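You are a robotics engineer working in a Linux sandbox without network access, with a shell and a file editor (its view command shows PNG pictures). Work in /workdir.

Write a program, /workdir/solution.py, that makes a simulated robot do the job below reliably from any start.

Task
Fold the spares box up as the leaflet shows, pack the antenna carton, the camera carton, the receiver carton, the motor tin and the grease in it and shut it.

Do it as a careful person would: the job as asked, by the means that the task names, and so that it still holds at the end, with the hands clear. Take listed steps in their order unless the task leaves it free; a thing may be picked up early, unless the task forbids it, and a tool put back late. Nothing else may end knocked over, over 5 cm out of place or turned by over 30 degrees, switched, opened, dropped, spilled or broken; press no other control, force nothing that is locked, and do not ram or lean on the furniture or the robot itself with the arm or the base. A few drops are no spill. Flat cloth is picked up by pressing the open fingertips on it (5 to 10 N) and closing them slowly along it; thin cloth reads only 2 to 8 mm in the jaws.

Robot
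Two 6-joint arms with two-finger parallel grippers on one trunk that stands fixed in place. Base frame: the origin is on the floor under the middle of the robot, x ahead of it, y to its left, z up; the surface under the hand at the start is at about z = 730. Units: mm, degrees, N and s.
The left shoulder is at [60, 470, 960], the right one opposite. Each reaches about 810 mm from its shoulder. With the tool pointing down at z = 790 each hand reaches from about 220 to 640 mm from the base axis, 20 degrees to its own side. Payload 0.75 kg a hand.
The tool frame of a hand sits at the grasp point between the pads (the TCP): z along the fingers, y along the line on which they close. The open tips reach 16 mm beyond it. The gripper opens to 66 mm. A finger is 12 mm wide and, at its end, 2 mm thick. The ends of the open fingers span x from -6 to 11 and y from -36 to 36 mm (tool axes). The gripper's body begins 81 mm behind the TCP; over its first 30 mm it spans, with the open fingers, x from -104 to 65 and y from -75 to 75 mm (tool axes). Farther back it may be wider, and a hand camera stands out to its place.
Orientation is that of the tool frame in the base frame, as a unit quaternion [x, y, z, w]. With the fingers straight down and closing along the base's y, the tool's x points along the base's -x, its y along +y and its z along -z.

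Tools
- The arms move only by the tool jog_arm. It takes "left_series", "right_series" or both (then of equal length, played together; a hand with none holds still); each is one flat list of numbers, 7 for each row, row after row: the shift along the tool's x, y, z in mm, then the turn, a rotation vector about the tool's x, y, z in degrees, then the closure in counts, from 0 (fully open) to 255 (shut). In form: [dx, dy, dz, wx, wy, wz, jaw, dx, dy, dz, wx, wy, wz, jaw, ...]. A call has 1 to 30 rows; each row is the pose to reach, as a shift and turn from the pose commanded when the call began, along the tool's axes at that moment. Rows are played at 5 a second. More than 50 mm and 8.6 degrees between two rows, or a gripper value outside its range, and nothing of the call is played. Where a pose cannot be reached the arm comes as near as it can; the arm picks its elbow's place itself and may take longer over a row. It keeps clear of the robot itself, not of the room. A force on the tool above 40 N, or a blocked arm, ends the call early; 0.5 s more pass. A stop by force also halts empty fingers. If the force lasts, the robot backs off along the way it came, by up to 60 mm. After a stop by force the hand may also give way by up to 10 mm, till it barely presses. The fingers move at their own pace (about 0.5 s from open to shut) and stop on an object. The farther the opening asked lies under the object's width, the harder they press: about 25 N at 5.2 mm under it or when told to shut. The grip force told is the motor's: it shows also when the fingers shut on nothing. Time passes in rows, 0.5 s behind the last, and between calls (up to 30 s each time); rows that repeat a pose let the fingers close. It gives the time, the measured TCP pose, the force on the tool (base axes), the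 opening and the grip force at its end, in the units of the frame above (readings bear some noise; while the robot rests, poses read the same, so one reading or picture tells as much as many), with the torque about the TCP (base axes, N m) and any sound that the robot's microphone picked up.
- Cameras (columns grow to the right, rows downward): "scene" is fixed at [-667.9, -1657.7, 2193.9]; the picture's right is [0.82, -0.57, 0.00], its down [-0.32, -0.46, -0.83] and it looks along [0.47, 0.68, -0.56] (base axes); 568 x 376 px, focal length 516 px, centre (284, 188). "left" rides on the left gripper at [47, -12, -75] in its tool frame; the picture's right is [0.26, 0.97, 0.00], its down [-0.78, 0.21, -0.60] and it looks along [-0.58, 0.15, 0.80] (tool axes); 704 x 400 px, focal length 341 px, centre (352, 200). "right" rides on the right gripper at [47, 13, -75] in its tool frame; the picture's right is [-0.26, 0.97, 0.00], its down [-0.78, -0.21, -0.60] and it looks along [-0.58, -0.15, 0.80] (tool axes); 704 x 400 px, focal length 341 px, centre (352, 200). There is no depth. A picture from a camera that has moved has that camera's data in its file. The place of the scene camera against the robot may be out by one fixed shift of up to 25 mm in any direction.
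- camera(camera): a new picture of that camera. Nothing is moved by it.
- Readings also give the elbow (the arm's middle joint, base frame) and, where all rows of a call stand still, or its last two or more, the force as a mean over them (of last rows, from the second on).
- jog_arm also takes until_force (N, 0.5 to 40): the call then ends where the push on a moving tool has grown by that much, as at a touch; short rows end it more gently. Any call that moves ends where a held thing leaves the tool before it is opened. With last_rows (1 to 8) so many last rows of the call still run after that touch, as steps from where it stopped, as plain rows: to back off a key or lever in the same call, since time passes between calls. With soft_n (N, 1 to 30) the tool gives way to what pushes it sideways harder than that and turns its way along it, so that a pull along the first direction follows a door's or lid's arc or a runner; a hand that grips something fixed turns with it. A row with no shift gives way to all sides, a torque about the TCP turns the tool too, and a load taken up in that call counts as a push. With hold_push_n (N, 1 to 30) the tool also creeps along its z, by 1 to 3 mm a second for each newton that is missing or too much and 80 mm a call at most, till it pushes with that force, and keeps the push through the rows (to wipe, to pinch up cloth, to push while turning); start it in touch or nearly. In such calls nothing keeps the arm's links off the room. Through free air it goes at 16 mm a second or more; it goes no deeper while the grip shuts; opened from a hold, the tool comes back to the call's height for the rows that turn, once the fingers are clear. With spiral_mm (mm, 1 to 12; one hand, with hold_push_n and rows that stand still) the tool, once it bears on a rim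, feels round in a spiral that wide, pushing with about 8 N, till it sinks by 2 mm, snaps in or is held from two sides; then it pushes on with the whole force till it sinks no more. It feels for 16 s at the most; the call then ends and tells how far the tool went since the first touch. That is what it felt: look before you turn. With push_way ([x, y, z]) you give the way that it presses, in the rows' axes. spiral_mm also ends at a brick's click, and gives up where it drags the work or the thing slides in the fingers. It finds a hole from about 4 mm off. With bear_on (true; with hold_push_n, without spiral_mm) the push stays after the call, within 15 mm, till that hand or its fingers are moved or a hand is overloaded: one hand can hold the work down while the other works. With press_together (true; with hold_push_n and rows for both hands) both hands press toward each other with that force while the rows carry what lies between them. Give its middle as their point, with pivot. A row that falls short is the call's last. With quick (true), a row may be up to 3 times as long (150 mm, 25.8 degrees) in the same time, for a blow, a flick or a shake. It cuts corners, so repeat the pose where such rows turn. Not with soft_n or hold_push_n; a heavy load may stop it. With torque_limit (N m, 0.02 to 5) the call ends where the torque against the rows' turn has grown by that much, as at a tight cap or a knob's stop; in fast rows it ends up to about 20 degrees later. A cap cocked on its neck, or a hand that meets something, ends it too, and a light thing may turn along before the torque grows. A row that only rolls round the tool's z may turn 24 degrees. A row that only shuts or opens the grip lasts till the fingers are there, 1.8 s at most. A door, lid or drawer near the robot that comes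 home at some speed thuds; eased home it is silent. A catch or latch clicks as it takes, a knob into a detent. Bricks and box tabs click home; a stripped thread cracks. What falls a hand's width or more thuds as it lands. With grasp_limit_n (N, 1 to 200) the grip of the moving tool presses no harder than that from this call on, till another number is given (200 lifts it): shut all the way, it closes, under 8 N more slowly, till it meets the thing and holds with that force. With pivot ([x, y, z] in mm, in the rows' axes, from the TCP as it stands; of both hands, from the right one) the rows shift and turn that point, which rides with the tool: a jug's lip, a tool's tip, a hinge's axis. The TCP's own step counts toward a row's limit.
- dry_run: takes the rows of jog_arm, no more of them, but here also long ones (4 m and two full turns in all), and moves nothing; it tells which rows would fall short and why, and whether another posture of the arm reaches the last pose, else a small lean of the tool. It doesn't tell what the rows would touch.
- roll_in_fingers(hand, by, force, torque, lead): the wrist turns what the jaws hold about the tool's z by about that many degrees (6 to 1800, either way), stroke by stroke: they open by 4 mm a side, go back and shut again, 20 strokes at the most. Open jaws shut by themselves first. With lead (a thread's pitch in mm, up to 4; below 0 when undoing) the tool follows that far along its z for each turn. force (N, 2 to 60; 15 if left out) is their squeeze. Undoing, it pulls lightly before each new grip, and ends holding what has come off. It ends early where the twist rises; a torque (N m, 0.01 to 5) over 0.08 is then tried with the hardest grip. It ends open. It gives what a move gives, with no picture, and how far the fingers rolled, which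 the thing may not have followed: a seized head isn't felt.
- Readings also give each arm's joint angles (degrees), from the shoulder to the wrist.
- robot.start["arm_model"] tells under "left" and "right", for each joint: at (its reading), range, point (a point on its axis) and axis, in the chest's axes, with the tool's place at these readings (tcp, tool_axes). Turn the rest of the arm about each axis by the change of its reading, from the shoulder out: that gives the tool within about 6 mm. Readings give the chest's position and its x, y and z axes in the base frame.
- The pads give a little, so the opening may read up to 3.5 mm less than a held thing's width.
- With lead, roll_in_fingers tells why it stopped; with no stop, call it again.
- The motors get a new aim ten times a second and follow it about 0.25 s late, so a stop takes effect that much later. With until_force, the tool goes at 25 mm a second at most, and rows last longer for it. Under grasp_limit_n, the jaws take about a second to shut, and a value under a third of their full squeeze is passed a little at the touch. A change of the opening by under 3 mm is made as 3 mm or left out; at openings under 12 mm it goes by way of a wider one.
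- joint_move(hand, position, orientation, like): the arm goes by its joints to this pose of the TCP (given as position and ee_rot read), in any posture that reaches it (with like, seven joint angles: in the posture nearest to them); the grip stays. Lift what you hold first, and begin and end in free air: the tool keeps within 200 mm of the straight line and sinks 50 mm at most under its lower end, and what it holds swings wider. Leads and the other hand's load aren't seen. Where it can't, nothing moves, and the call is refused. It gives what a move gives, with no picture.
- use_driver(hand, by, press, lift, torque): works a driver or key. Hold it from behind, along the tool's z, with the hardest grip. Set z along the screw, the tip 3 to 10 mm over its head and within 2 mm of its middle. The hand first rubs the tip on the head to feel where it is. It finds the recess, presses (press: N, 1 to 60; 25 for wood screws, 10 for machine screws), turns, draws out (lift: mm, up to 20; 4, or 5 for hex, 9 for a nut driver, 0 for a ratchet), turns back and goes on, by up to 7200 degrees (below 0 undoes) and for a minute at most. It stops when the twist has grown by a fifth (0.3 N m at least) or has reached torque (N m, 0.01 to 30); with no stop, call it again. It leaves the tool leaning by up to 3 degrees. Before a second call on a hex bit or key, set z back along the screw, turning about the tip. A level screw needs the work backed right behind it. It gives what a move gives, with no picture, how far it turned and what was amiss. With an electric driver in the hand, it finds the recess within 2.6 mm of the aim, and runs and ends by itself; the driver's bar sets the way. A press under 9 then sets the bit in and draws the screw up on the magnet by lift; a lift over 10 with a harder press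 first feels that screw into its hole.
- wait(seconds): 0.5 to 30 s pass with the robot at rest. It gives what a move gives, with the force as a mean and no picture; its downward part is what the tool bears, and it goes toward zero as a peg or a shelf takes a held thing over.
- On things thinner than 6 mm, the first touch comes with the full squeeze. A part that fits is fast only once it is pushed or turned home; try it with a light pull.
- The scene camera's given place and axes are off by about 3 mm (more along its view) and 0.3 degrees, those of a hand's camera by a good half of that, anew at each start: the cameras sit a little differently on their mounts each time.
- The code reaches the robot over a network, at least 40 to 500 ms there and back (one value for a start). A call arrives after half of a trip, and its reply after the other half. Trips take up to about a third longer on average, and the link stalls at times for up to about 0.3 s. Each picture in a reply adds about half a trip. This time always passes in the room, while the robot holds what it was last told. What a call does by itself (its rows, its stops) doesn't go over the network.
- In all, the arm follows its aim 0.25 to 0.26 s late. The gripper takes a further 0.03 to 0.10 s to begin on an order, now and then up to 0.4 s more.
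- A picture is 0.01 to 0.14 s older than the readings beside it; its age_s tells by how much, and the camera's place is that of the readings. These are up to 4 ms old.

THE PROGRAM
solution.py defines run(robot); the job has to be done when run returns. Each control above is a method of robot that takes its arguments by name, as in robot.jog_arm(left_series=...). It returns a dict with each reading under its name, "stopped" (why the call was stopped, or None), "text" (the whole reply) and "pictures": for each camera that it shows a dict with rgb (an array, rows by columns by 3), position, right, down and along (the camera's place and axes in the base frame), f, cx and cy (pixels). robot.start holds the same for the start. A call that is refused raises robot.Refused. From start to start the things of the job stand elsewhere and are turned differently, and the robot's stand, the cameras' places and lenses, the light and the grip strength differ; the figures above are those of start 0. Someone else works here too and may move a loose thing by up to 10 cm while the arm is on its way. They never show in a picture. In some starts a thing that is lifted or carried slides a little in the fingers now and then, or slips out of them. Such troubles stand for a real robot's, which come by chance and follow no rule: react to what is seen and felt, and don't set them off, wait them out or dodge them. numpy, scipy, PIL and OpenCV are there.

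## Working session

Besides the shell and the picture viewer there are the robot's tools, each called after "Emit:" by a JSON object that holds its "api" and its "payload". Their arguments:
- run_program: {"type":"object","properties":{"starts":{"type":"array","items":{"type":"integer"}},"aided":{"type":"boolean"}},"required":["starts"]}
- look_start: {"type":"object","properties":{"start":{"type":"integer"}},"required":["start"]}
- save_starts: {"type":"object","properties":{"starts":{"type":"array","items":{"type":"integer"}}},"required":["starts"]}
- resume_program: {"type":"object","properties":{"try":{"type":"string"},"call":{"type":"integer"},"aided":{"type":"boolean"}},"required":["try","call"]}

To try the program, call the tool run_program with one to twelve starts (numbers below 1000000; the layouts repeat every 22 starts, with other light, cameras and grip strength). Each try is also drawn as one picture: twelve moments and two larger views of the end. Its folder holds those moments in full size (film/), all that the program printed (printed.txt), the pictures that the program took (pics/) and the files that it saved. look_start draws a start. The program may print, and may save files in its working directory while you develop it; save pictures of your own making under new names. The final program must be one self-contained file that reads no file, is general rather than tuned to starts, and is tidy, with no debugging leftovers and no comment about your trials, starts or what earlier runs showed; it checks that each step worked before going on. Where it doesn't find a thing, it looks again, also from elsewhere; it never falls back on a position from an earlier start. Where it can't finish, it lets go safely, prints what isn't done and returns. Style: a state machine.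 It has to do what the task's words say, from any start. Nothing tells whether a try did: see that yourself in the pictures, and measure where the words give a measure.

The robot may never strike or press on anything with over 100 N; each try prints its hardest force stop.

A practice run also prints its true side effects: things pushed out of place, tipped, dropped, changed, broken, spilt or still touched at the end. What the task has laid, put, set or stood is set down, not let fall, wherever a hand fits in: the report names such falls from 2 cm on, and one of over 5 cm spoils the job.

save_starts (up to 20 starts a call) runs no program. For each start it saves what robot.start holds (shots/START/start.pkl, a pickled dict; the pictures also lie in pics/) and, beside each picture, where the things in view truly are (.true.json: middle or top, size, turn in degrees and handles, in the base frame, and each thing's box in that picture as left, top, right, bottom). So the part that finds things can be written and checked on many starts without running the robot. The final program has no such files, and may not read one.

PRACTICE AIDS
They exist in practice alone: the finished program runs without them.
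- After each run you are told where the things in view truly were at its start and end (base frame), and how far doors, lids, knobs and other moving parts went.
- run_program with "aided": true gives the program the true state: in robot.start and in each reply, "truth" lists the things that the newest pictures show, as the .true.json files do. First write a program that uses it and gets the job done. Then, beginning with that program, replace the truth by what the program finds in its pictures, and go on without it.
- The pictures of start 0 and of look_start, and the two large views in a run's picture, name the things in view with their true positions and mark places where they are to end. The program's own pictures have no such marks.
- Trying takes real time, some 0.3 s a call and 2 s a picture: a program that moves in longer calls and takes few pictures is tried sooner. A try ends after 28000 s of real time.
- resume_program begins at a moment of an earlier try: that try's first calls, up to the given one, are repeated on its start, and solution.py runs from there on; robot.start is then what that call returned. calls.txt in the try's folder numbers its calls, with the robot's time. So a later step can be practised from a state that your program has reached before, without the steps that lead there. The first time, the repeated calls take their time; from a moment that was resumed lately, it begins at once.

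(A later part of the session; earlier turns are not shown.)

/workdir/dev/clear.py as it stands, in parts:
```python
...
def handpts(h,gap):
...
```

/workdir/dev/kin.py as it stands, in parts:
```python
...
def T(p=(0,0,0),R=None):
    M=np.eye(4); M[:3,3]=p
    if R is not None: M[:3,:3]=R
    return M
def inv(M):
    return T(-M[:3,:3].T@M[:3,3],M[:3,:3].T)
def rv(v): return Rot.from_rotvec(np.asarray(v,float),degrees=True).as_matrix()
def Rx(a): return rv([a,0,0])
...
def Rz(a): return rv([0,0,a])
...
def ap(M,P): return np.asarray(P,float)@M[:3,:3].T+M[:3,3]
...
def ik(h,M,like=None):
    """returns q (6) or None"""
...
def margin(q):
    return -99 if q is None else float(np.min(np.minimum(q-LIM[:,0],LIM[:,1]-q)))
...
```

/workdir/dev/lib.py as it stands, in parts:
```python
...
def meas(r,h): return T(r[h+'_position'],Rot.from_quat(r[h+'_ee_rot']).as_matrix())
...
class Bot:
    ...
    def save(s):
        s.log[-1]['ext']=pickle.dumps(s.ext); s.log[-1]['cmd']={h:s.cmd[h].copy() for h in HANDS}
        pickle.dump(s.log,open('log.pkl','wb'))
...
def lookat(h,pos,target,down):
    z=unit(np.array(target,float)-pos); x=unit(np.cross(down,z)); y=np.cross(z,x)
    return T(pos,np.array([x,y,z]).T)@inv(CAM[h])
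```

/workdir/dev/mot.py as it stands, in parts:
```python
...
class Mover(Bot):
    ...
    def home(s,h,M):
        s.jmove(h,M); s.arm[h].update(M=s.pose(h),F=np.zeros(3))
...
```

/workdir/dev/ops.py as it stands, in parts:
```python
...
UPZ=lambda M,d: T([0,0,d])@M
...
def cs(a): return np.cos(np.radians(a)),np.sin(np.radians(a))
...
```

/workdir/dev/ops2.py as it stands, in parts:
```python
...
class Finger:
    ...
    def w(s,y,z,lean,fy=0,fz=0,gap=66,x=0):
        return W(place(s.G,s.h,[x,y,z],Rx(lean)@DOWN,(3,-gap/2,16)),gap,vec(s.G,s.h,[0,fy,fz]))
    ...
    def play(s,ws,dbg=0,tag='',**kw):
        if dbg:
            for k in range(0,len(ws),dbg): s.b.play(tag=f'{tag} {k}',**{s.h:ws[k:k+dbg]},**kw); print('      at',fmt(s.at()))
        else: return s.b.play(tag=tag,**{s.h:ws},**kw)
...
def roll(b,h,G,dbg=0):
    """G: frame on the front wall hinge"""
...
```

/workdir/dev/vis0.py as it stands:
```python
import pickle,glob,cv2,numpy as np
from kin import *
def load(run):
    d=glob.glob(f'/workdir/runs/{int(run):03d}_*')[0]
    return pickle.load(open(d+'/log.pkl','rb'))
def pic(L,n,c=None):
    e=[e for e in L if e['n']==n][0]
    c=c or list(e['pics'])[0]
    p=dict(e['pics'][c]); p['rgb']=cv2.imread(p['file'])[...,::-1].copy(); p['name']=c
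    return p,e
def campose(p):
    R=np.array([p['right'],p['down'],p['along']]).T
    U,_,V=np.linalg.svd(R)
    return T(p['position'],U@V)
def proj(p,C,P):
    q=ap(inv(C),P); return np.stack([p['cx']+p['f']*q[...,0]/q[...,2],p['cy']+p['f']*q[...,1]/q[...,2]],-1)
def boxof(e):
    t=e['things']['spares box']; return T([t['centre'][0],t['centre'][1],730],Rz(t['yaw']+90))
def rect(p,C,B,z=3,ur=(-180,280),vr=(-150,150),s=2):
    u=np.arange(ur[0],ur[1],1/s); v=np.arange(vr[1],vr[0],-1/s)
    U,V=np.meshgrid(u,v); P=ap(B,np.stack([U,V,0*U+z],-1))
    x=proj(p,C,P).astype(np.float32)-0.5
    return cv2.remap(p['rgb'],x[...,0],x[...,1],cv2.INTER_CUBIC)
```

View /workdir/dev/v.png

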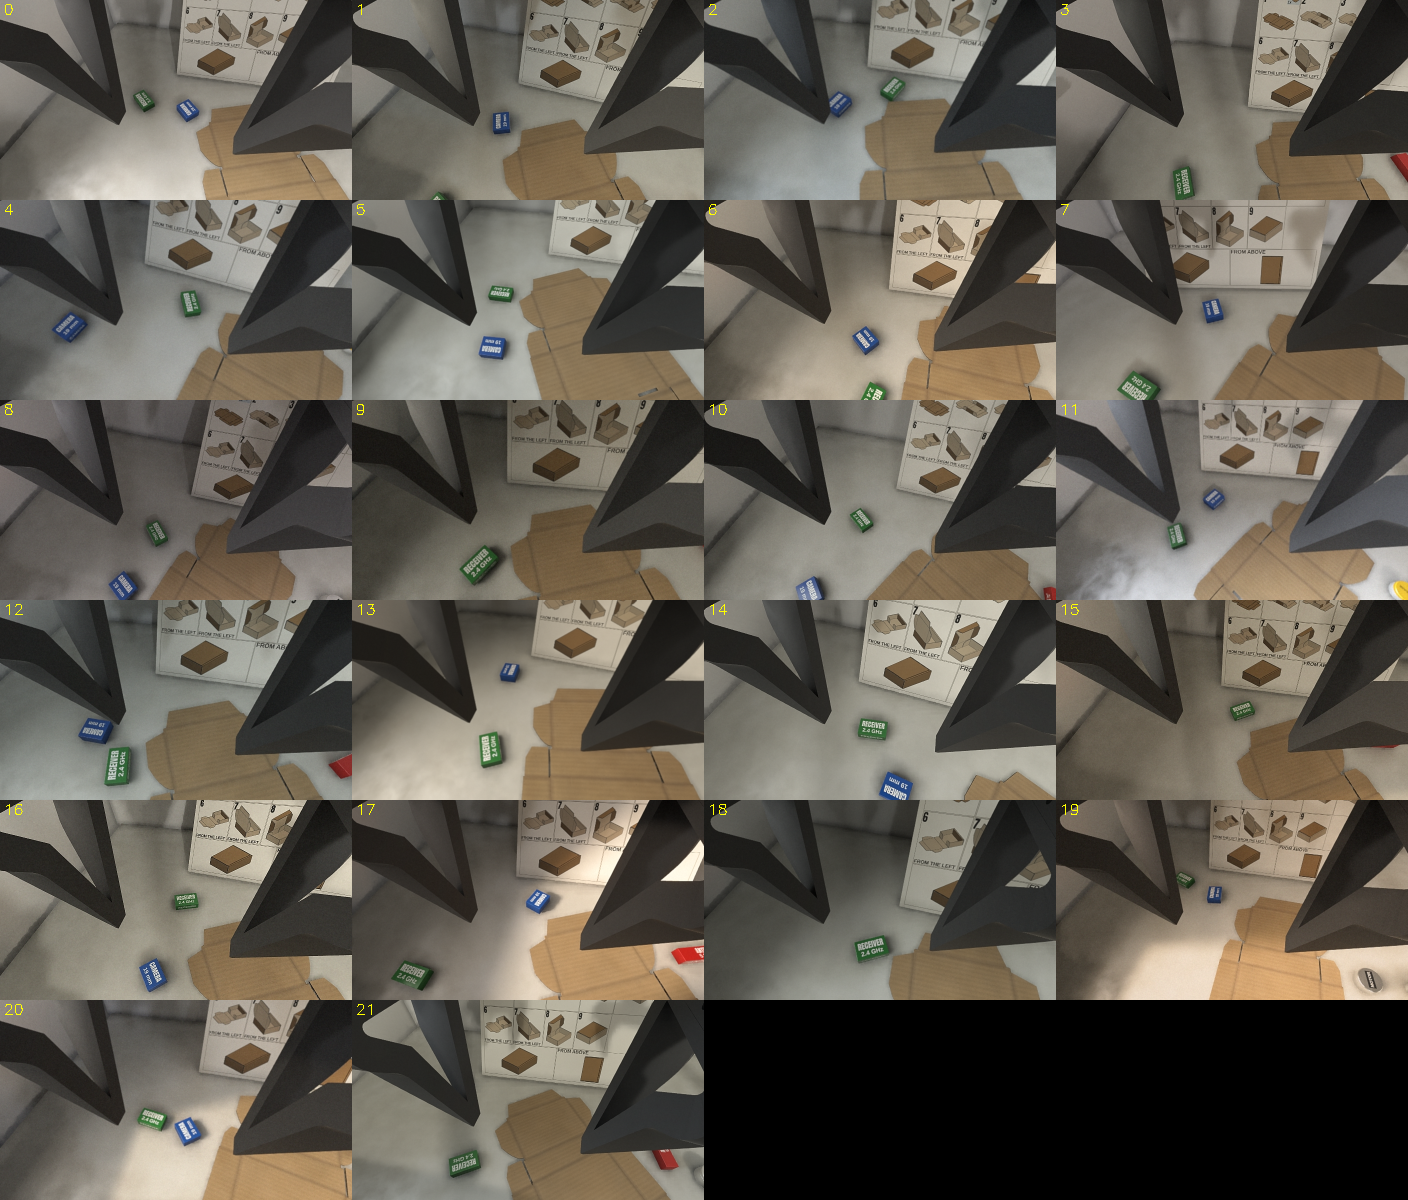

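```bash
cd /workdir/dev; cat > /tmp/c.py <<'E'
import cv2,numpy as np,glob,json,pickle
ims=[]; sizes={}
for s in range(22):
    st=pickle.load(open(f'/workdir/shots/{s}/start.pkl','rb'))
    for f in glob.glob(f'/workdir/shots/{s}/pics/*.true.json'):
        for t in json.load(open(f))['things']:
            if 'size' in t: sizes.setdefault(t['name'],set()).add(tuple(t['size']))
    p=st['pictures']['left']; rgb=p['rgb']
    f=np.log(cv2.GaussianBlur(rgb.astype(np.float32),(0,0),0.8)+4)
    a=f[...,0]-f[...,2]; b=f[...,1]-(f[...,0]+f[...,2])/2; l=f.mean(2)
    ok=l>np.log(50); a0=np.percentile(a[ok],35); b0=np.median(b[ok])
    m=(a-a0>0.35)&(abs(b-b0)<0.2)&ok
    print(s,f"f={p['f']:.1f} {p['cx']} {p['cy']} wb {a0:.2f} {b0:.2f} table a p5/p95 {np.percentile((a-a0)[ok&(abs(a-a0)<0.3)],[3,97]).round(2)} card a {np.percentile((a-a0)[m],[10,50,90]).round(2)} b {np.percentile((b-b0)[m],[10,50,90]).round(2)}",np.round(st['left_position']),np.round(st['right_position']),np.round(st['chest position'],0))
    if s in (3,8,11,17,19,20):
        ims.append(np.clip((a-a0+0.3)*200,0,255).astype(np.uint8)[::-1,::-1])
print(sizes)
cv2.imwrite('/workdir/dev/v.png',np.vstack([np.hstack(ims[i:i+2]) for i in range(0,6,2)]))
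E
python3 /tmp/c.py
```

```text
0 f=340.6 352.0 200.0 wb 0.09 0.02 table a p5/p95 [-0.04  0.11] card a [0.37 0.39 0.42] b [0.03 0.04 0.05] [ 374.  280. 1028.] [ 363. -667.  978.] [  0.  -0. 960.]
1 f=340.6 352.0 200.0 wb 0.11 0.04 table a p5/p95 [-0.07  0.14] card a [0.39 0.42 0.44] b [0.03 0.04 0.05] [ 365.  202. 1022.] [ 336. -105. 1028.] [ -0.  -0. 960.]
2 f=340.6 352.0 200.0 wb 0.02 0.03 table a p5/p95 [-0.11  0.2 ] card a [0.36 0.37 0.4 ] b [0.02 0.03 0.04] [360. 209. 972.] [ 400. -116.  960.] [  0.   0. 960.]
3 f=340.6 352.0 200.0 wb 0.13 0.03 table a p5/p95 [-0.05  0.15] card a [0.38 0.4  0.44] b [0.03 0.04 0.05] [ 402.  352. 1044.] [ 282.  -61. 1048.] [  0.   0. 960.]
4 f=340.6 352.0 200.0 wb 0.02 0.02 table a p5/p95 [-0.06  0.17] card a [0.39 0.41 0.43] b [0.03 0.04 0.04] [368. 196. 984.] [ 324. -138.  994.] [  0.   0. 960.]
5 f=340.6 352.0 200.0 wb 0.05 0.03 table a p5/p95 [-0.06  0.14] card a [0.38 0.4  0.42] b [0.03 0.03 0.04] [350. 227. 999.] [342. -82. 985.] [  0.   0. 960.]
6 f=340.6 352.0 200.0 wb 0.18 0.03 table a p5/p95 [-0.06  0.11] card a [0.39 0.41 0.44] b [0.03 0.04 0.05] [ 354.  221. 1009.] [ 333. -114.  976.] [ -0.  -0. 960.]
7 f=340.6 352.0 200.0 wb 0.11 0.02 table a p5/p95 [-0.06  0.16] card a [0.39 0.41 0.49] b [0.03 0.04 0.04] [367. 199. 975.] [ 337. -101.  983.] [ -0.   0. 960.]
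8 f=340.6 352.0 200.0 wb 0.08 -0.00 table a p5/p95 [-0.07  0.08] card a [0.37 0.39 0.43] b [0.02 0.03 0.05] [ 358.  216. 1057.] [ 330. -124. 1022.] [ -0.   0. 960.]
9 f=340.6 352.0 200.0 wb 0.15 0.04 table a p5/p95 [-0.06  0.19] card a [0.38 0.4  0.43] b [0.02 0.03 0.05] [413. 251. 965.] [349. -48. 985.] [ -0.   0. 960.]
10 f=340.6 352.0 200.0 wb 0.09 0.03 table a p5/p95 [-0.06  0.14] card a [0.38 0.4  0.43] b [0.02 0.03 0.04] [ 352.  226. 1045.] [338. -96. 982.] [  0.   0. 960.]
11 f=340.6 352.0 200.0 wb 0.04 0.01 table a p5/p95 [-0.11  0.16] card a [0.36 0.37 0.52] b [0.02 0.04 0.05] [ 323.  143. 1055.] [ 334. -112.  984.] [  0.  -0. 960.]
12 f=340.6 352.0 200.0 wb 0.01 0.04 table a p5/p95 [-0.05  0.2 ] card a [0.38 0.4  0.42] b [0.02 0.03 0.04] [387. 155. 956.] [ 322. -144. 1000.] [ -0.  -0. 960.]
13 f=340.6 352.0 200.0 wb 0.15 0.03 table a p5/p95 [-0.04  0.17] card a [0.38 0.4  0.42] b [0.03 0.04 0.05] [376. 180. 957.] [ 272.  -97. 1060.] [ -0.  -0. 960.]
14 f=340.6 352.0 200.0 wb 0.09 0.03 table a p5/p95 [-0.06  0.14] card a [0.38 0.4  0.54] b [0.03 0.04 0.05] [438. 246. 982.] [ 386. -156.  977.] [ -0.   0. 960.]
15 f=340.6 352.0 200.0 wb 0.21 0.04 table a p5/p95 [-0.09  0.17] card a [0.36 0.39 0.44] b [0.02 0.03 0.05] [ 359.  214. 1042.] [ 321. -146. 1031.] [ -0.   0. 960.]
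16 f=340.6 352.0 200.0 wb 0.13 0.04 table a p5/p95 [-0.05  0.12] card a [0.38 0.4  0.43] b [0.02 0.03 0.04] [ 380.  296. 1012.] [348. -50. 978.] [  0.  -0. 960.]
17 f=340.6 352.0 200.0 wb 0.16 0.01 table a p5/p95 [-0.06  0.18] card a [0.41 0.43 0.45] b [0.04 0.05 0.05] [376. 181. 983.] [ 388. -152.  971.] [  0.   0. 960.]
18 f=340.6 352.0 200.0 wb 0.07 0.04 table a p5/p95 [-0.08  0.14] card a [0.37 0.39 0.4 ] b [0.02 0.03 0.04] [464. 297. 963.] [ 350.  -40. 1014.] [  0.   0. 960.]
19 f=340.6 352.0 200.0 wb 0.24 0.02 table a p5/p95 [-0.06  0.14] card a [0.36 0.38 0.45] b [0.03 0.04 0.05] [ 324.  140. 1048.] [ 339.  -96. 1026.] [ -0.  -0. 960.]
20 f=340.6 352.0 200.0 wb 0.11 0.02 table a p5/p95 [-0.06  0.13] card a [0.42 0.45 0.48] b [0.04 0.05 0.06] [327. 347. 993.] [ 288.    2. 1033.] [ -0.  -0. 960.]
21 f=340.6 352.0 200.0 wb 0.11 0.04 table a p5/p95 [-0.15  0.17] card a [0.36 0.39 0.43] b [0.02 0.03 0.04] [ 326.  134. 1012.] [ 391. -144.  978.] [  0.  -0. 960.]
{'spares box': {(173.0, 123.0, 3.0)}, 'antenna carton': {(92.0, 24.0, 20.0)}, 'spares box inside': {(146.0, 86.0)}, 'camera carton': {(46.0, 38.0, 21.0)}, 'receiver carton': {(56.0, 34.0, 18.0)}, 'motor tin': {(46.0, 46.0, 22.0)}, 'grease': {(36.0, 36.0, 20.0)}}
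```

View /workdir/dev/v.png

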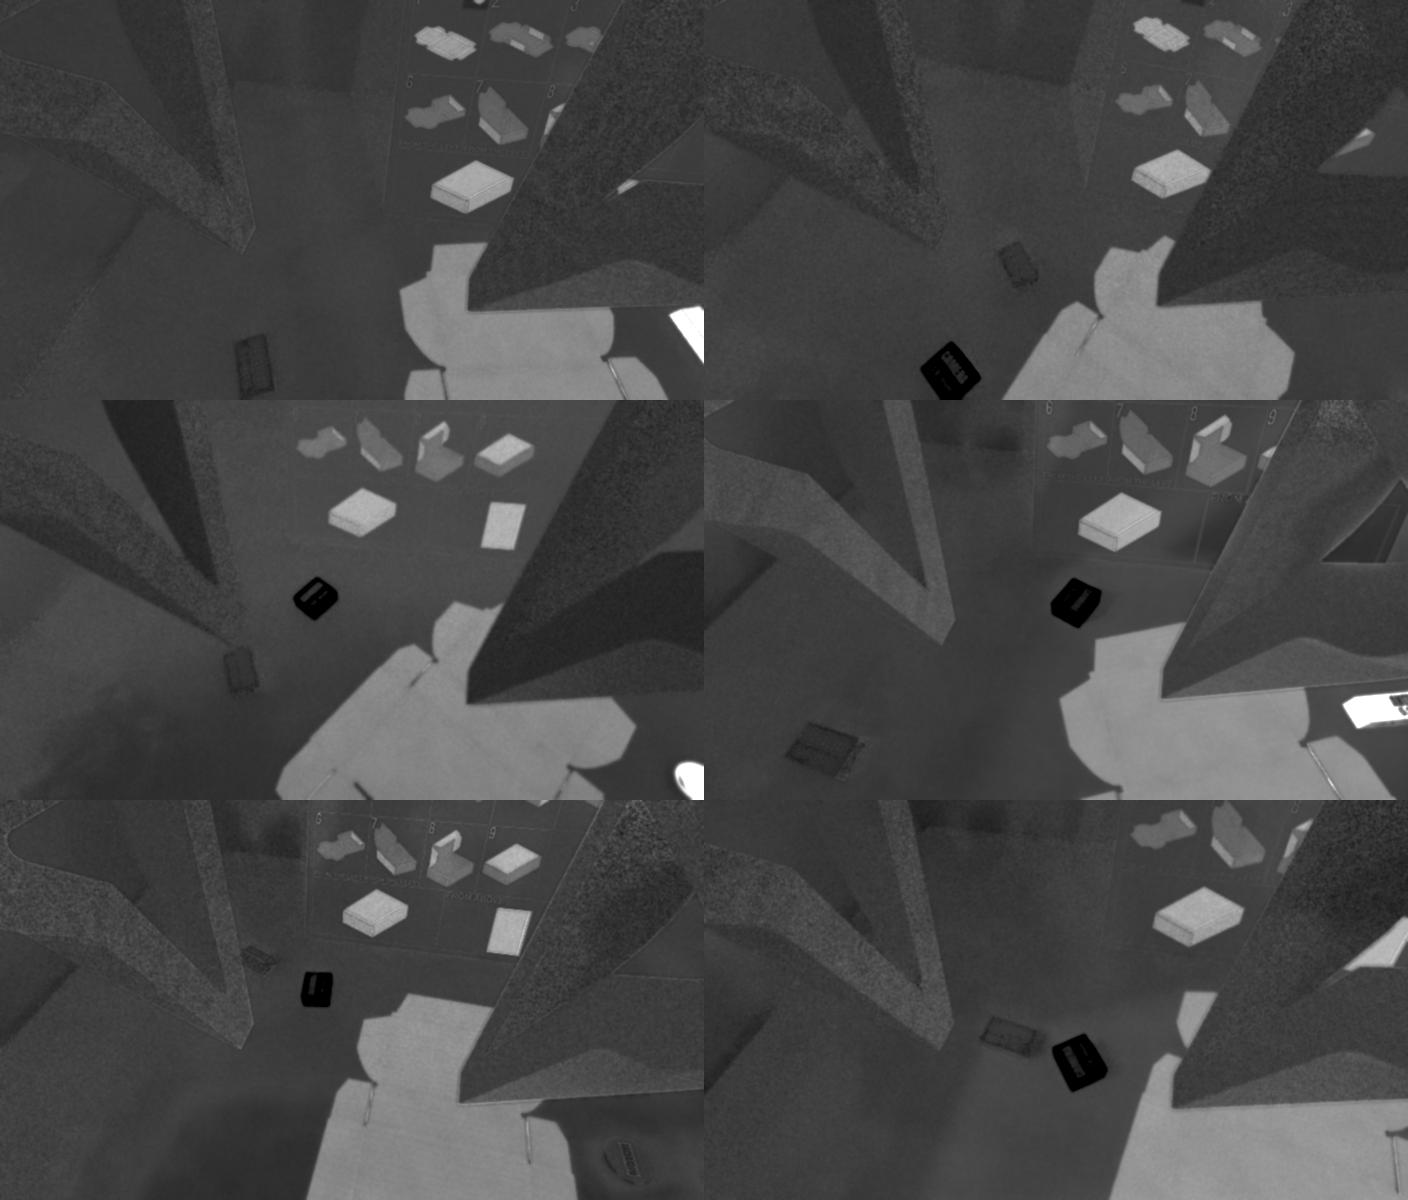

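```bash
cd /workdir
cat > solution.py <<'E'
import sys; sys.path.insert(0,'/workdir/dev')
from ops2 import *
def view(h,pos,pitch):
    c,s=cs(pitch); pos=np.array(pos,float)
    return lookat(h,pos,pos+[s,0,-c],[1,0,0.3] if pitch>10 else [1,0,0])
def run(robot):
    b=Mover(robot); b.report=lambda *a: None
    try:
        for pitch in (15,30,45):
            b.play(turn=8,step=40,hold=1,left=view('left',[300,230,1130],pitch),right=view('right',[300,-130,1130],pitch))
            b.cam('left'); b.cam('right')
    finally: b.save()
E
python3 - <<'E'
import sys; sys.path.insert(0,'/workdir'); 
from solution import *
for p in (15,30,45):
  for h,y in (('left',230),('right',-130)):
    M=view(h,[300,y,1130],p); print(h,p,fmt(M[:3,3]),fmt(ik(h,M)))
E
```

```text
left 15 [317.3 230.8 1042.1] [35.8 9.5 84.0 12.9 103.8 22.2]
right 15 [317.1 -129.5 1041.5] [45.8 23.7 63.1 16.2 107.9 33.9]
left 30 [339.5 230.8 1049.6] [38.3 4.9 86.2 4.2 93.9 23.6]
right 30 [339.4 -129.5 1048.9] [48.4 19.6 65.7 5.1 99.1 34.1]
left 45 [359.0 230.8 1062.5] [41.5 0.1 89.9 -5.5 83.6 27.0]
right 45 [359.0 -129.5 1061.9] [51.6 15.1 70.0 -6.5 89.7 36.4]
```

```bash
cd /workdir/dev; cat > /tmp/fm.py <<'E'
import sys; sys.path.insert(0,'/workdir/dev')
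from vis0 import *
from lib import meas
def finger(gap,s):
    A=[(-2,0,17.5),(9,0,17.5),(-2,2.5,17.5),(9,2.5,17.5),(-27,5,-47),(31,5,-47),(-27,26,-47),(31,26,-47)]
    Bc=[(x,y,z) for x in (-27,31) for y in (5,30) for z in (-47,-72)]
    return [(np.array(P,float)+[0,gap/2,0])*[1,s,1] for P in (A,Bc)]
ims=[]
for run,n in ((4,10),(48,418),(51,458),(51,457)):
    p,e=pic(load(run),n); h=p['name']; C=inv(meas(e['last'],h))@campose(p); gap=e['last'][h+'_finger_gap']; im=p['rgb'].copy()
    for s in (1,-1):
        for P in finger(gap,s):
            q=ap(inv(C),P); q[:,2]=np.maximum(q[:,2],3); x=np.c_[352+340.6*q[:,0]/q[:,2],200+340.6*q[:,1]/q[:,2]]
            cv2.polylines(im,[cv2.convexHull(np.clip(x,-9000,9000).astype(np.int32))],True,(255,0,0),1)
    ims.append(im[::-1,::-1]); print(gap)
cv2.imwrite('/workdir/dev/v.png',np.vstack([np.hstack(ims[i:i+2]) for i in (0,2)])[...,::-1])
E
python3 /tmp/fm.py
```

```text
65.9
27.6
0.0
54.1
```

View /workdir/dev/v.png

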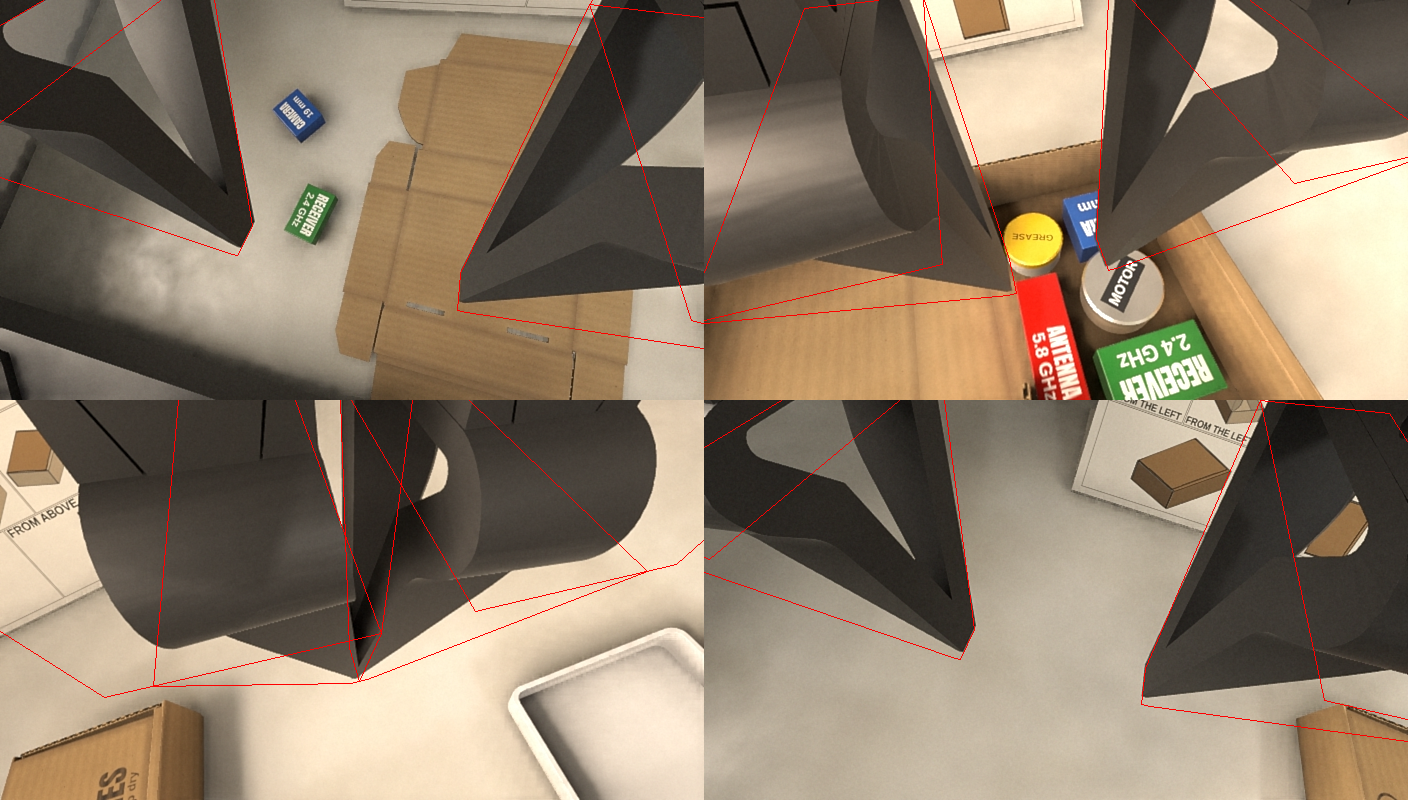

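```bash
cd /workdir; cat > dev/vis.py <<'E'
import numpy as np, cv2
from kin import *
CARD=3.0
def rectp(u0,u1,v0,v1): return [(u0,v0),(u1,v0),(u1,v1),(u0,v1)]
GEO=dict(side=131.5,sideu=58.5,eb=89.5,et=129.5,fe=117,be=109,fwv=86.5,wtv=83,iwv=82,iw=157,bwv=86.5,lidv=82,wing=117,w0=112.5,w1=152,w2=196,w3=210,fl=257,fv0=76,fv1=64,lid=220,bw=107.3,fw=106.4,basev=86.5,ch=20,chh=10)
def panels(g=GEO):
    class G: pass
    G.__dict__; G=type('G',(),g)
    P={'base':(None,(0,0),(1,0),rectp(-61.5,62,-G.basev,G.basev)),
       'FW':('base',(-61.5,0),(0,1),rectp(-G.fw,-61.5,-G.fwv,G.fwv)),
       'WT':('FW',(-106.4,0),(0,1),rectp(-114,-106.4,-G.wtv,G.wtv)),
       'IW':('WT',(-114,0),(0,1),rectp(-G.iw,-114,-G.iwv,G.iwv)),
       'BW':('base',(62,0),(0,-1),rectp(62,G.bw,-G.bwv,G.bwv)),
       'LID':('BW',(107.3,0),(0,-1),rectp(107.3,G.lid,-G.lidv,G.lidv)),
       'FLAP':('LID',(220,0),(0,-1),[(220,-G.fv0),(G.fl,-G.fv1),(G.fl,G.fv1),(220,G.fv0)])}
    for n,s in (('L',1),('R',-1)):
        m=lambda pts:[(u,s*v) for u,v in pts][::s]
        P[n+'S']=('base',(0,s*86),(s,0),m(rectp(-G.sideu,G.sideu,86,G.side)))
        P[n+'FE']=(n+'S',(-58,0),(0,1),m([(-G.fe,G.eb),(-58,G.eb),(-58,G.et),(G.ch-G.fe,G.et),(-G.fe,G.et-G.chh)]))
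        P[n+'BE']=(n+'S',(58,0),(0,-1),m([(58,G.eb),(G.be,G.eb),(G.be,G.et-G.chh),(G.be-G.ch,G.et),(58,G.et)]))
        arc=[(G.w0+(G.w1-G.w0)*a,82+(G.wing-82)*d) for a,d in ((1,1),(.645,.8),(.34,.545),(.14,.315),(.04,.14),(0,0))]
        P[n+'W']=('LID',(0,s*80.5),(s,0),m([(G.w3,82),(G.w2,G.wing)]+arc))
        P[n+'T']=('IW',(-157,0),(0,1),m(rectp(-G.iw-3,-G.iw,30,63)))
    return P
class Model:
    def __init__(s,g=GEO,counts=None):
        s.P=panels(g); s.names=list(s.P); pts=[]; tan=[]; own=[]; s.corners=[]; s.counts=[]; eid=[]
        for i,(n,(_,_,_,poly)) in enumerate(s.P.items()):
            poly=np.array(poly,float)
            s.corners.append(np.array([[*p,z] for z in (0,CARD) for p in poly]))
            for a,b in zip(poly,np.roll(poly,-1,0)):
                L=np.linalg.norm(b-a); k=counts[len(s.counts)] if counts else int(L/4); s.counts.append(k)
                for t in (np.arange(k)+0.5)/max(k,1):
                    for z in (0,CARD): pts.append([*(a+(b-a)*t),z]); tan.append([*(b-a)/L,0]); own.append(i); eid.append(len(s.counts)-1)
        s.pts=np.array(pts); s.tan=np.array(tan); s.own=np.array(own); s.eid=np.array(eid)
    def frames(s,ang):
        F={}
        for n,(par,at,axis,_) in s.P.items():
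            if par is None: F[n]=np.eye(4); continue
            a=ang.get(n,0); c=np.array([*at,CARD/2])
            F[n]=F[par]@T(c,rv(np.array([*axis,0])*a))@T(-c) if a else F[par]
        return np.array([F[n] for n in s.names])
    def points(s,ang,idx=slice(None)):
        F=s.frames(ang)[s.own[idx]]
        return np.einsum('nij,nj->ni',F[:,:3,:3],s.pts[idx])+F[:,:3,3],np.einsum('nij,nj->ni',F[:,:3,:3],s.tan[idx])
FINGER=[np.array([(x,y,17.5) for x in (-2,9) for y in (0,2.5)]+[(x,y,-47) for x in (-27,27) for y in (5,26)],float),
        np.array([(x,y,z) for x in (-27,29) for y in (5,30) for z in (-47,-72)],float)]
class Picture:
    def __init__(s,p,hand=None,gap=66):
        s.rgb=p['rgb']; s.f=p['f']; s.c=np.array([p['cx'],p['cy']])-0.5; s.shape=s.rgb.shape[:2]
        U,_,V=np.linalg.svd(np.array([p['right'],p['down'],p['along']]).T)
        s.cam=T(p['position'],U@V); s.hand=hand; s.gap=gap
        s.free=np.ones(s.shape,np.uint8)
        if hand is not None:
            s.mount=inv(hand)@s.cam
            for sg in (1,-1):
                for P in FINGER: s.fill(s.free,ap(inv(s.mount),(P+[0,gap/2,0])*[1,sg,1]),0)
            s.free=cv2.erode(s.free,np.ones((7,7),np.uint8))
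        f=np.log(cv2.GaussianBlur(s.rgb.astype(np.float32),(0,0),0.7)+4)
        a=f[...,0]-f[...,2]; b=f[...,1]-(f[...,0]+f[...,2])/2; s.lum=f.mean(2)
        ok=(s.free>0)&(s.lum>np.log(35))
        s.white=(np.percentile(a[ok],8)+0.05,np.median(b[ok&(a<np.percentile(a[ok],30))]))
        s.warm=a-s.white[0]; s.green=b-s.white[1]
    def px(s,q): return s.c+s.f*q[...,:2]/q[...,2:]
    def fill(s,mask,q,value):
        """convex hull of camera-frame points, cut at the near plane"""
        near=3.0; a=q[q[:,2]>near]; b=q[q[:,2]<=near]
        if not len(a): return
        if len(b):
            t=((a[:,None,2]-near)/(a[:,None,2]-b[None,:,2]))[...,None]
            a=np.vstack([a,(a[:,None]+(b[None]-a[:,None])*t).reshape(-1,3)])
        cv2.fillConvexPoly(mask,cv2.convexHull(np.round(s.px(a)*8).astype(np.int32)),value,shift=3)
    def sample(s,img,x,nearest=False):
        x=x.astype(np.float32)
        return cv2.remap(img,x[...,0],x[...,1],cv2.INTER_NEAREST if nearest else cv2.INTER_LINEAR,borderValue=0)
def outline(pic,model,M,ang):
    """M: box frame in camera frame. sample indices on the silhouette, pixel, outward normal"""
    mask=np.zeros(pic.shape,np.uint8)
    for F,c in zip(model.frames(ang),model.corners): pic.fill(mask,ap(M@F,c),1)
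    P,Tn=model.points(ang); q=ap(M,P); t=Tn@M[:3,:3].T
    idx=np.flatnonzero(q[:,2]>20); q=q[idx]; t=t[idx]; x=pic.px(q)
    d=pic.px(q+t)-x; n=np.c_[d[:,1],-d[:,0]]/(np.linalg.norm(d,axis=1)[:,None]+1e-9)
    ks=np.array([-4,-2.5,-1.3,0,1.3,2.5,4]); X=x[:,None]+n[:,None]*ks[:,None]
    m=pic.sample(mask,X,True); fr=pic.sample(pic.free,X,True).all(1)
    pos=(m[:,:2].all(1))&(~m[:,4:].any(1)); neg=(m[:,5:].all(1))&(~m[:,:3].any(1))
    keep=fr&(pos|neg); n[neg]*=-1
    return idx[keep],x[keep],n[keep],mask
def edges(pic,x,n,R):
    """offset along n of the card's edge, nan where none"""
    st=max(0.5,R/16); k=max(3,int(round(2.5/st))); N=int(R/st)+k; ts=np.arange(-N,N+1)*st
    X=x[:,None]+n[:,None]*ts[:,None]
    a=pic.sample(pic.warm,X); g=pic.sample(pic.green,X); fr=pic.sample(pic.free,X,True)>0
    bad=~fr|(a>1.0)|(a<-0.3)|(np.abs(g-0.02)>0.16)
    v=np.clip(a,-0.1,0.55); cs_=np.cumsum(np.pad(v,((0,0),(1,0))),1); cb=np.cumsum(np.pad(bad,((0,0),(1,0))),1)
    i=np.arange(k,2*N+1-k); inn=(cs_[:,i]-cs_[:,i-k])/k; out=(cs_[:,i+k+1]-cs_[:,i+1])/k
    sc=np.where((cb[:,i+k+1]-cb[:,i-k]>0)|(inn<0.25)|(out>0.33),0,inn-out)
    j=np.argmax(np.minimum(sc,0.3)*0+sc*(1-0.35*(ts[i]/R)**2),1); r=np.arange(len(x)); jj=np.clip(j,1,len(i)-2)
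    s0,s1,s2=sc[r,jj-1],sc[r,jj],sc[r,jj+1]; den=np.minimum(s0-2*s1+s2,-1e-4)
    off=ts[i][jj]+st*np.clip(0.5*(s0-s2)/den,-1,1)
    return np.where((s1>0.16)&(j==jj)&(s0>0)&(s2>0),off,np.nan)
def se3(d): return T(d[:3],rv(d[3:6]))
def fit_pose(pic,model,B,ang={},hand=None,sig=(10,10,6,3,3,4),Rs=(40,30,20,12,8,5,3,3)):
    """error (shift, turn about the TCP; base axes) of the hand"""
    H=pic.hand if hand is None else hand; d=np.zeros(6); sig=np.array(sig,float)
    def M(d): return inv(T(H[:3,3]+d[:3],rv(d[3:])@H[:3,:3])@pic.mount)@B
    for R in Rs:
        idx,x,n,mask=outline(pic,model,M(d),ang)
        if len(idx)<10: return None
        off=edges(pic,x,n,R); ok=~np.isnan(off)
        if ok.sum()<10: return None
        P=model.points(ang,idx[ok])[0]; tgt=x[ok]+n[ok]*off[ok,None]; nn=n[ok]
        res=lambda d:((pic.px(ap(M(d),P))-tgt)*nn).sum(1)
        for it in range(4):
            r=res(d); J=np.array([(res(d+e*0.01)-r)/0.01 for e in np.eye(6)]).T
            sc=max(0.5,R/4/(1+it*0.5)); w=1/(1+(r/sc)**2)/sc**2/4
            A=J.T@(J*w[:,None])+np.diag(1/sig**2); d=d-np.linalg.solve(A,J.T@(w*r)+d/sig**2)
    r=res(d)
    return dict(d=d,cov=np.linalg.inv(A),n=len(idx),good=int((np.abs(r)<1.5).sum()),rms=float(np.sqrt(np.mean(np.minimum(r*r,2.25)))),idx=idx[ok],tgt=tgt,nn=nn,r=r,x=x,M=M(d))
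E
cat > solution.py <<'E'
import sys; sys.path.insert(0,'/workdir/dev')
from ops2 import *
import vis
def view(h,pos,pitch):
    c,s=cs(pitch); pos=np.array(pos,float)
    return lookat(h,pos,pos+[s,0,-c],[1,0,0.3] if pitch>10 else [1,0,0])
def run(robot):
    b=Mover(robot); b.report=lambda *a: None
    model=vis.Model(); rng=np.random.default_rng(int(abs(robot.start['left_position'][0])*10))
    try:
        for pitch in (15,30,45):
            b.play(turn=8,step=40,hold=1,left=view('left',[300,230,1130],pitch),right=view('right',[300,-130,1130],pitch))
            b.cam('left'); b.cam('right')
        B=b.box()
        for h in HANDS:
            o=OTHER[h]; b.play(turn=8,step=40,**{o:T([330,SIDE[o]*400,1000],DOWN)})
            p0=robot.start['pictures'][h]; pic=vis.Picture(p0,meas(robot.start,h)); n=0
            while n<9:
                p=np.array([rng.uniform(260,500),SIDE[h]*rng.uniform(-60,200),rng.uniform(800,880)])
                M=T(p,Rx(-SIDE[h]*rng.uniform(0,45))@Rz(0 if n<4 else rng.uniform(-170,170))@DOWN)
                q=ik(h,M,b.q(h))
                if margin(q)<6 or q[2]<28 or abs(q[3])>90: continue
                from clear import handpts
                hp=ap(M,handpts(h,66))
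                if hp[:,2].min()<765 or ((hp[:,0]<190)&(hp[:,2]<870)).any(): continue
                idx,x,nn,_=vis.outline(pic,model,inv(M@pic.mount)@B,{})
                if len(idx)<70 or np.linalg.eigvalsh(nn.T@nn)[0]<15 or np.linalg.eigvalsh(np.cov(x.T))[0]<55**2: continue
                b.home(h,UPZ(M,50)); b.play(hold=1,free=True,**{h:W(M,66)}); b.cam(h); b.play(**{h:UPZ(M,50)}); n+=1
    finally: b.save()
E
```

```text
(no output)
```

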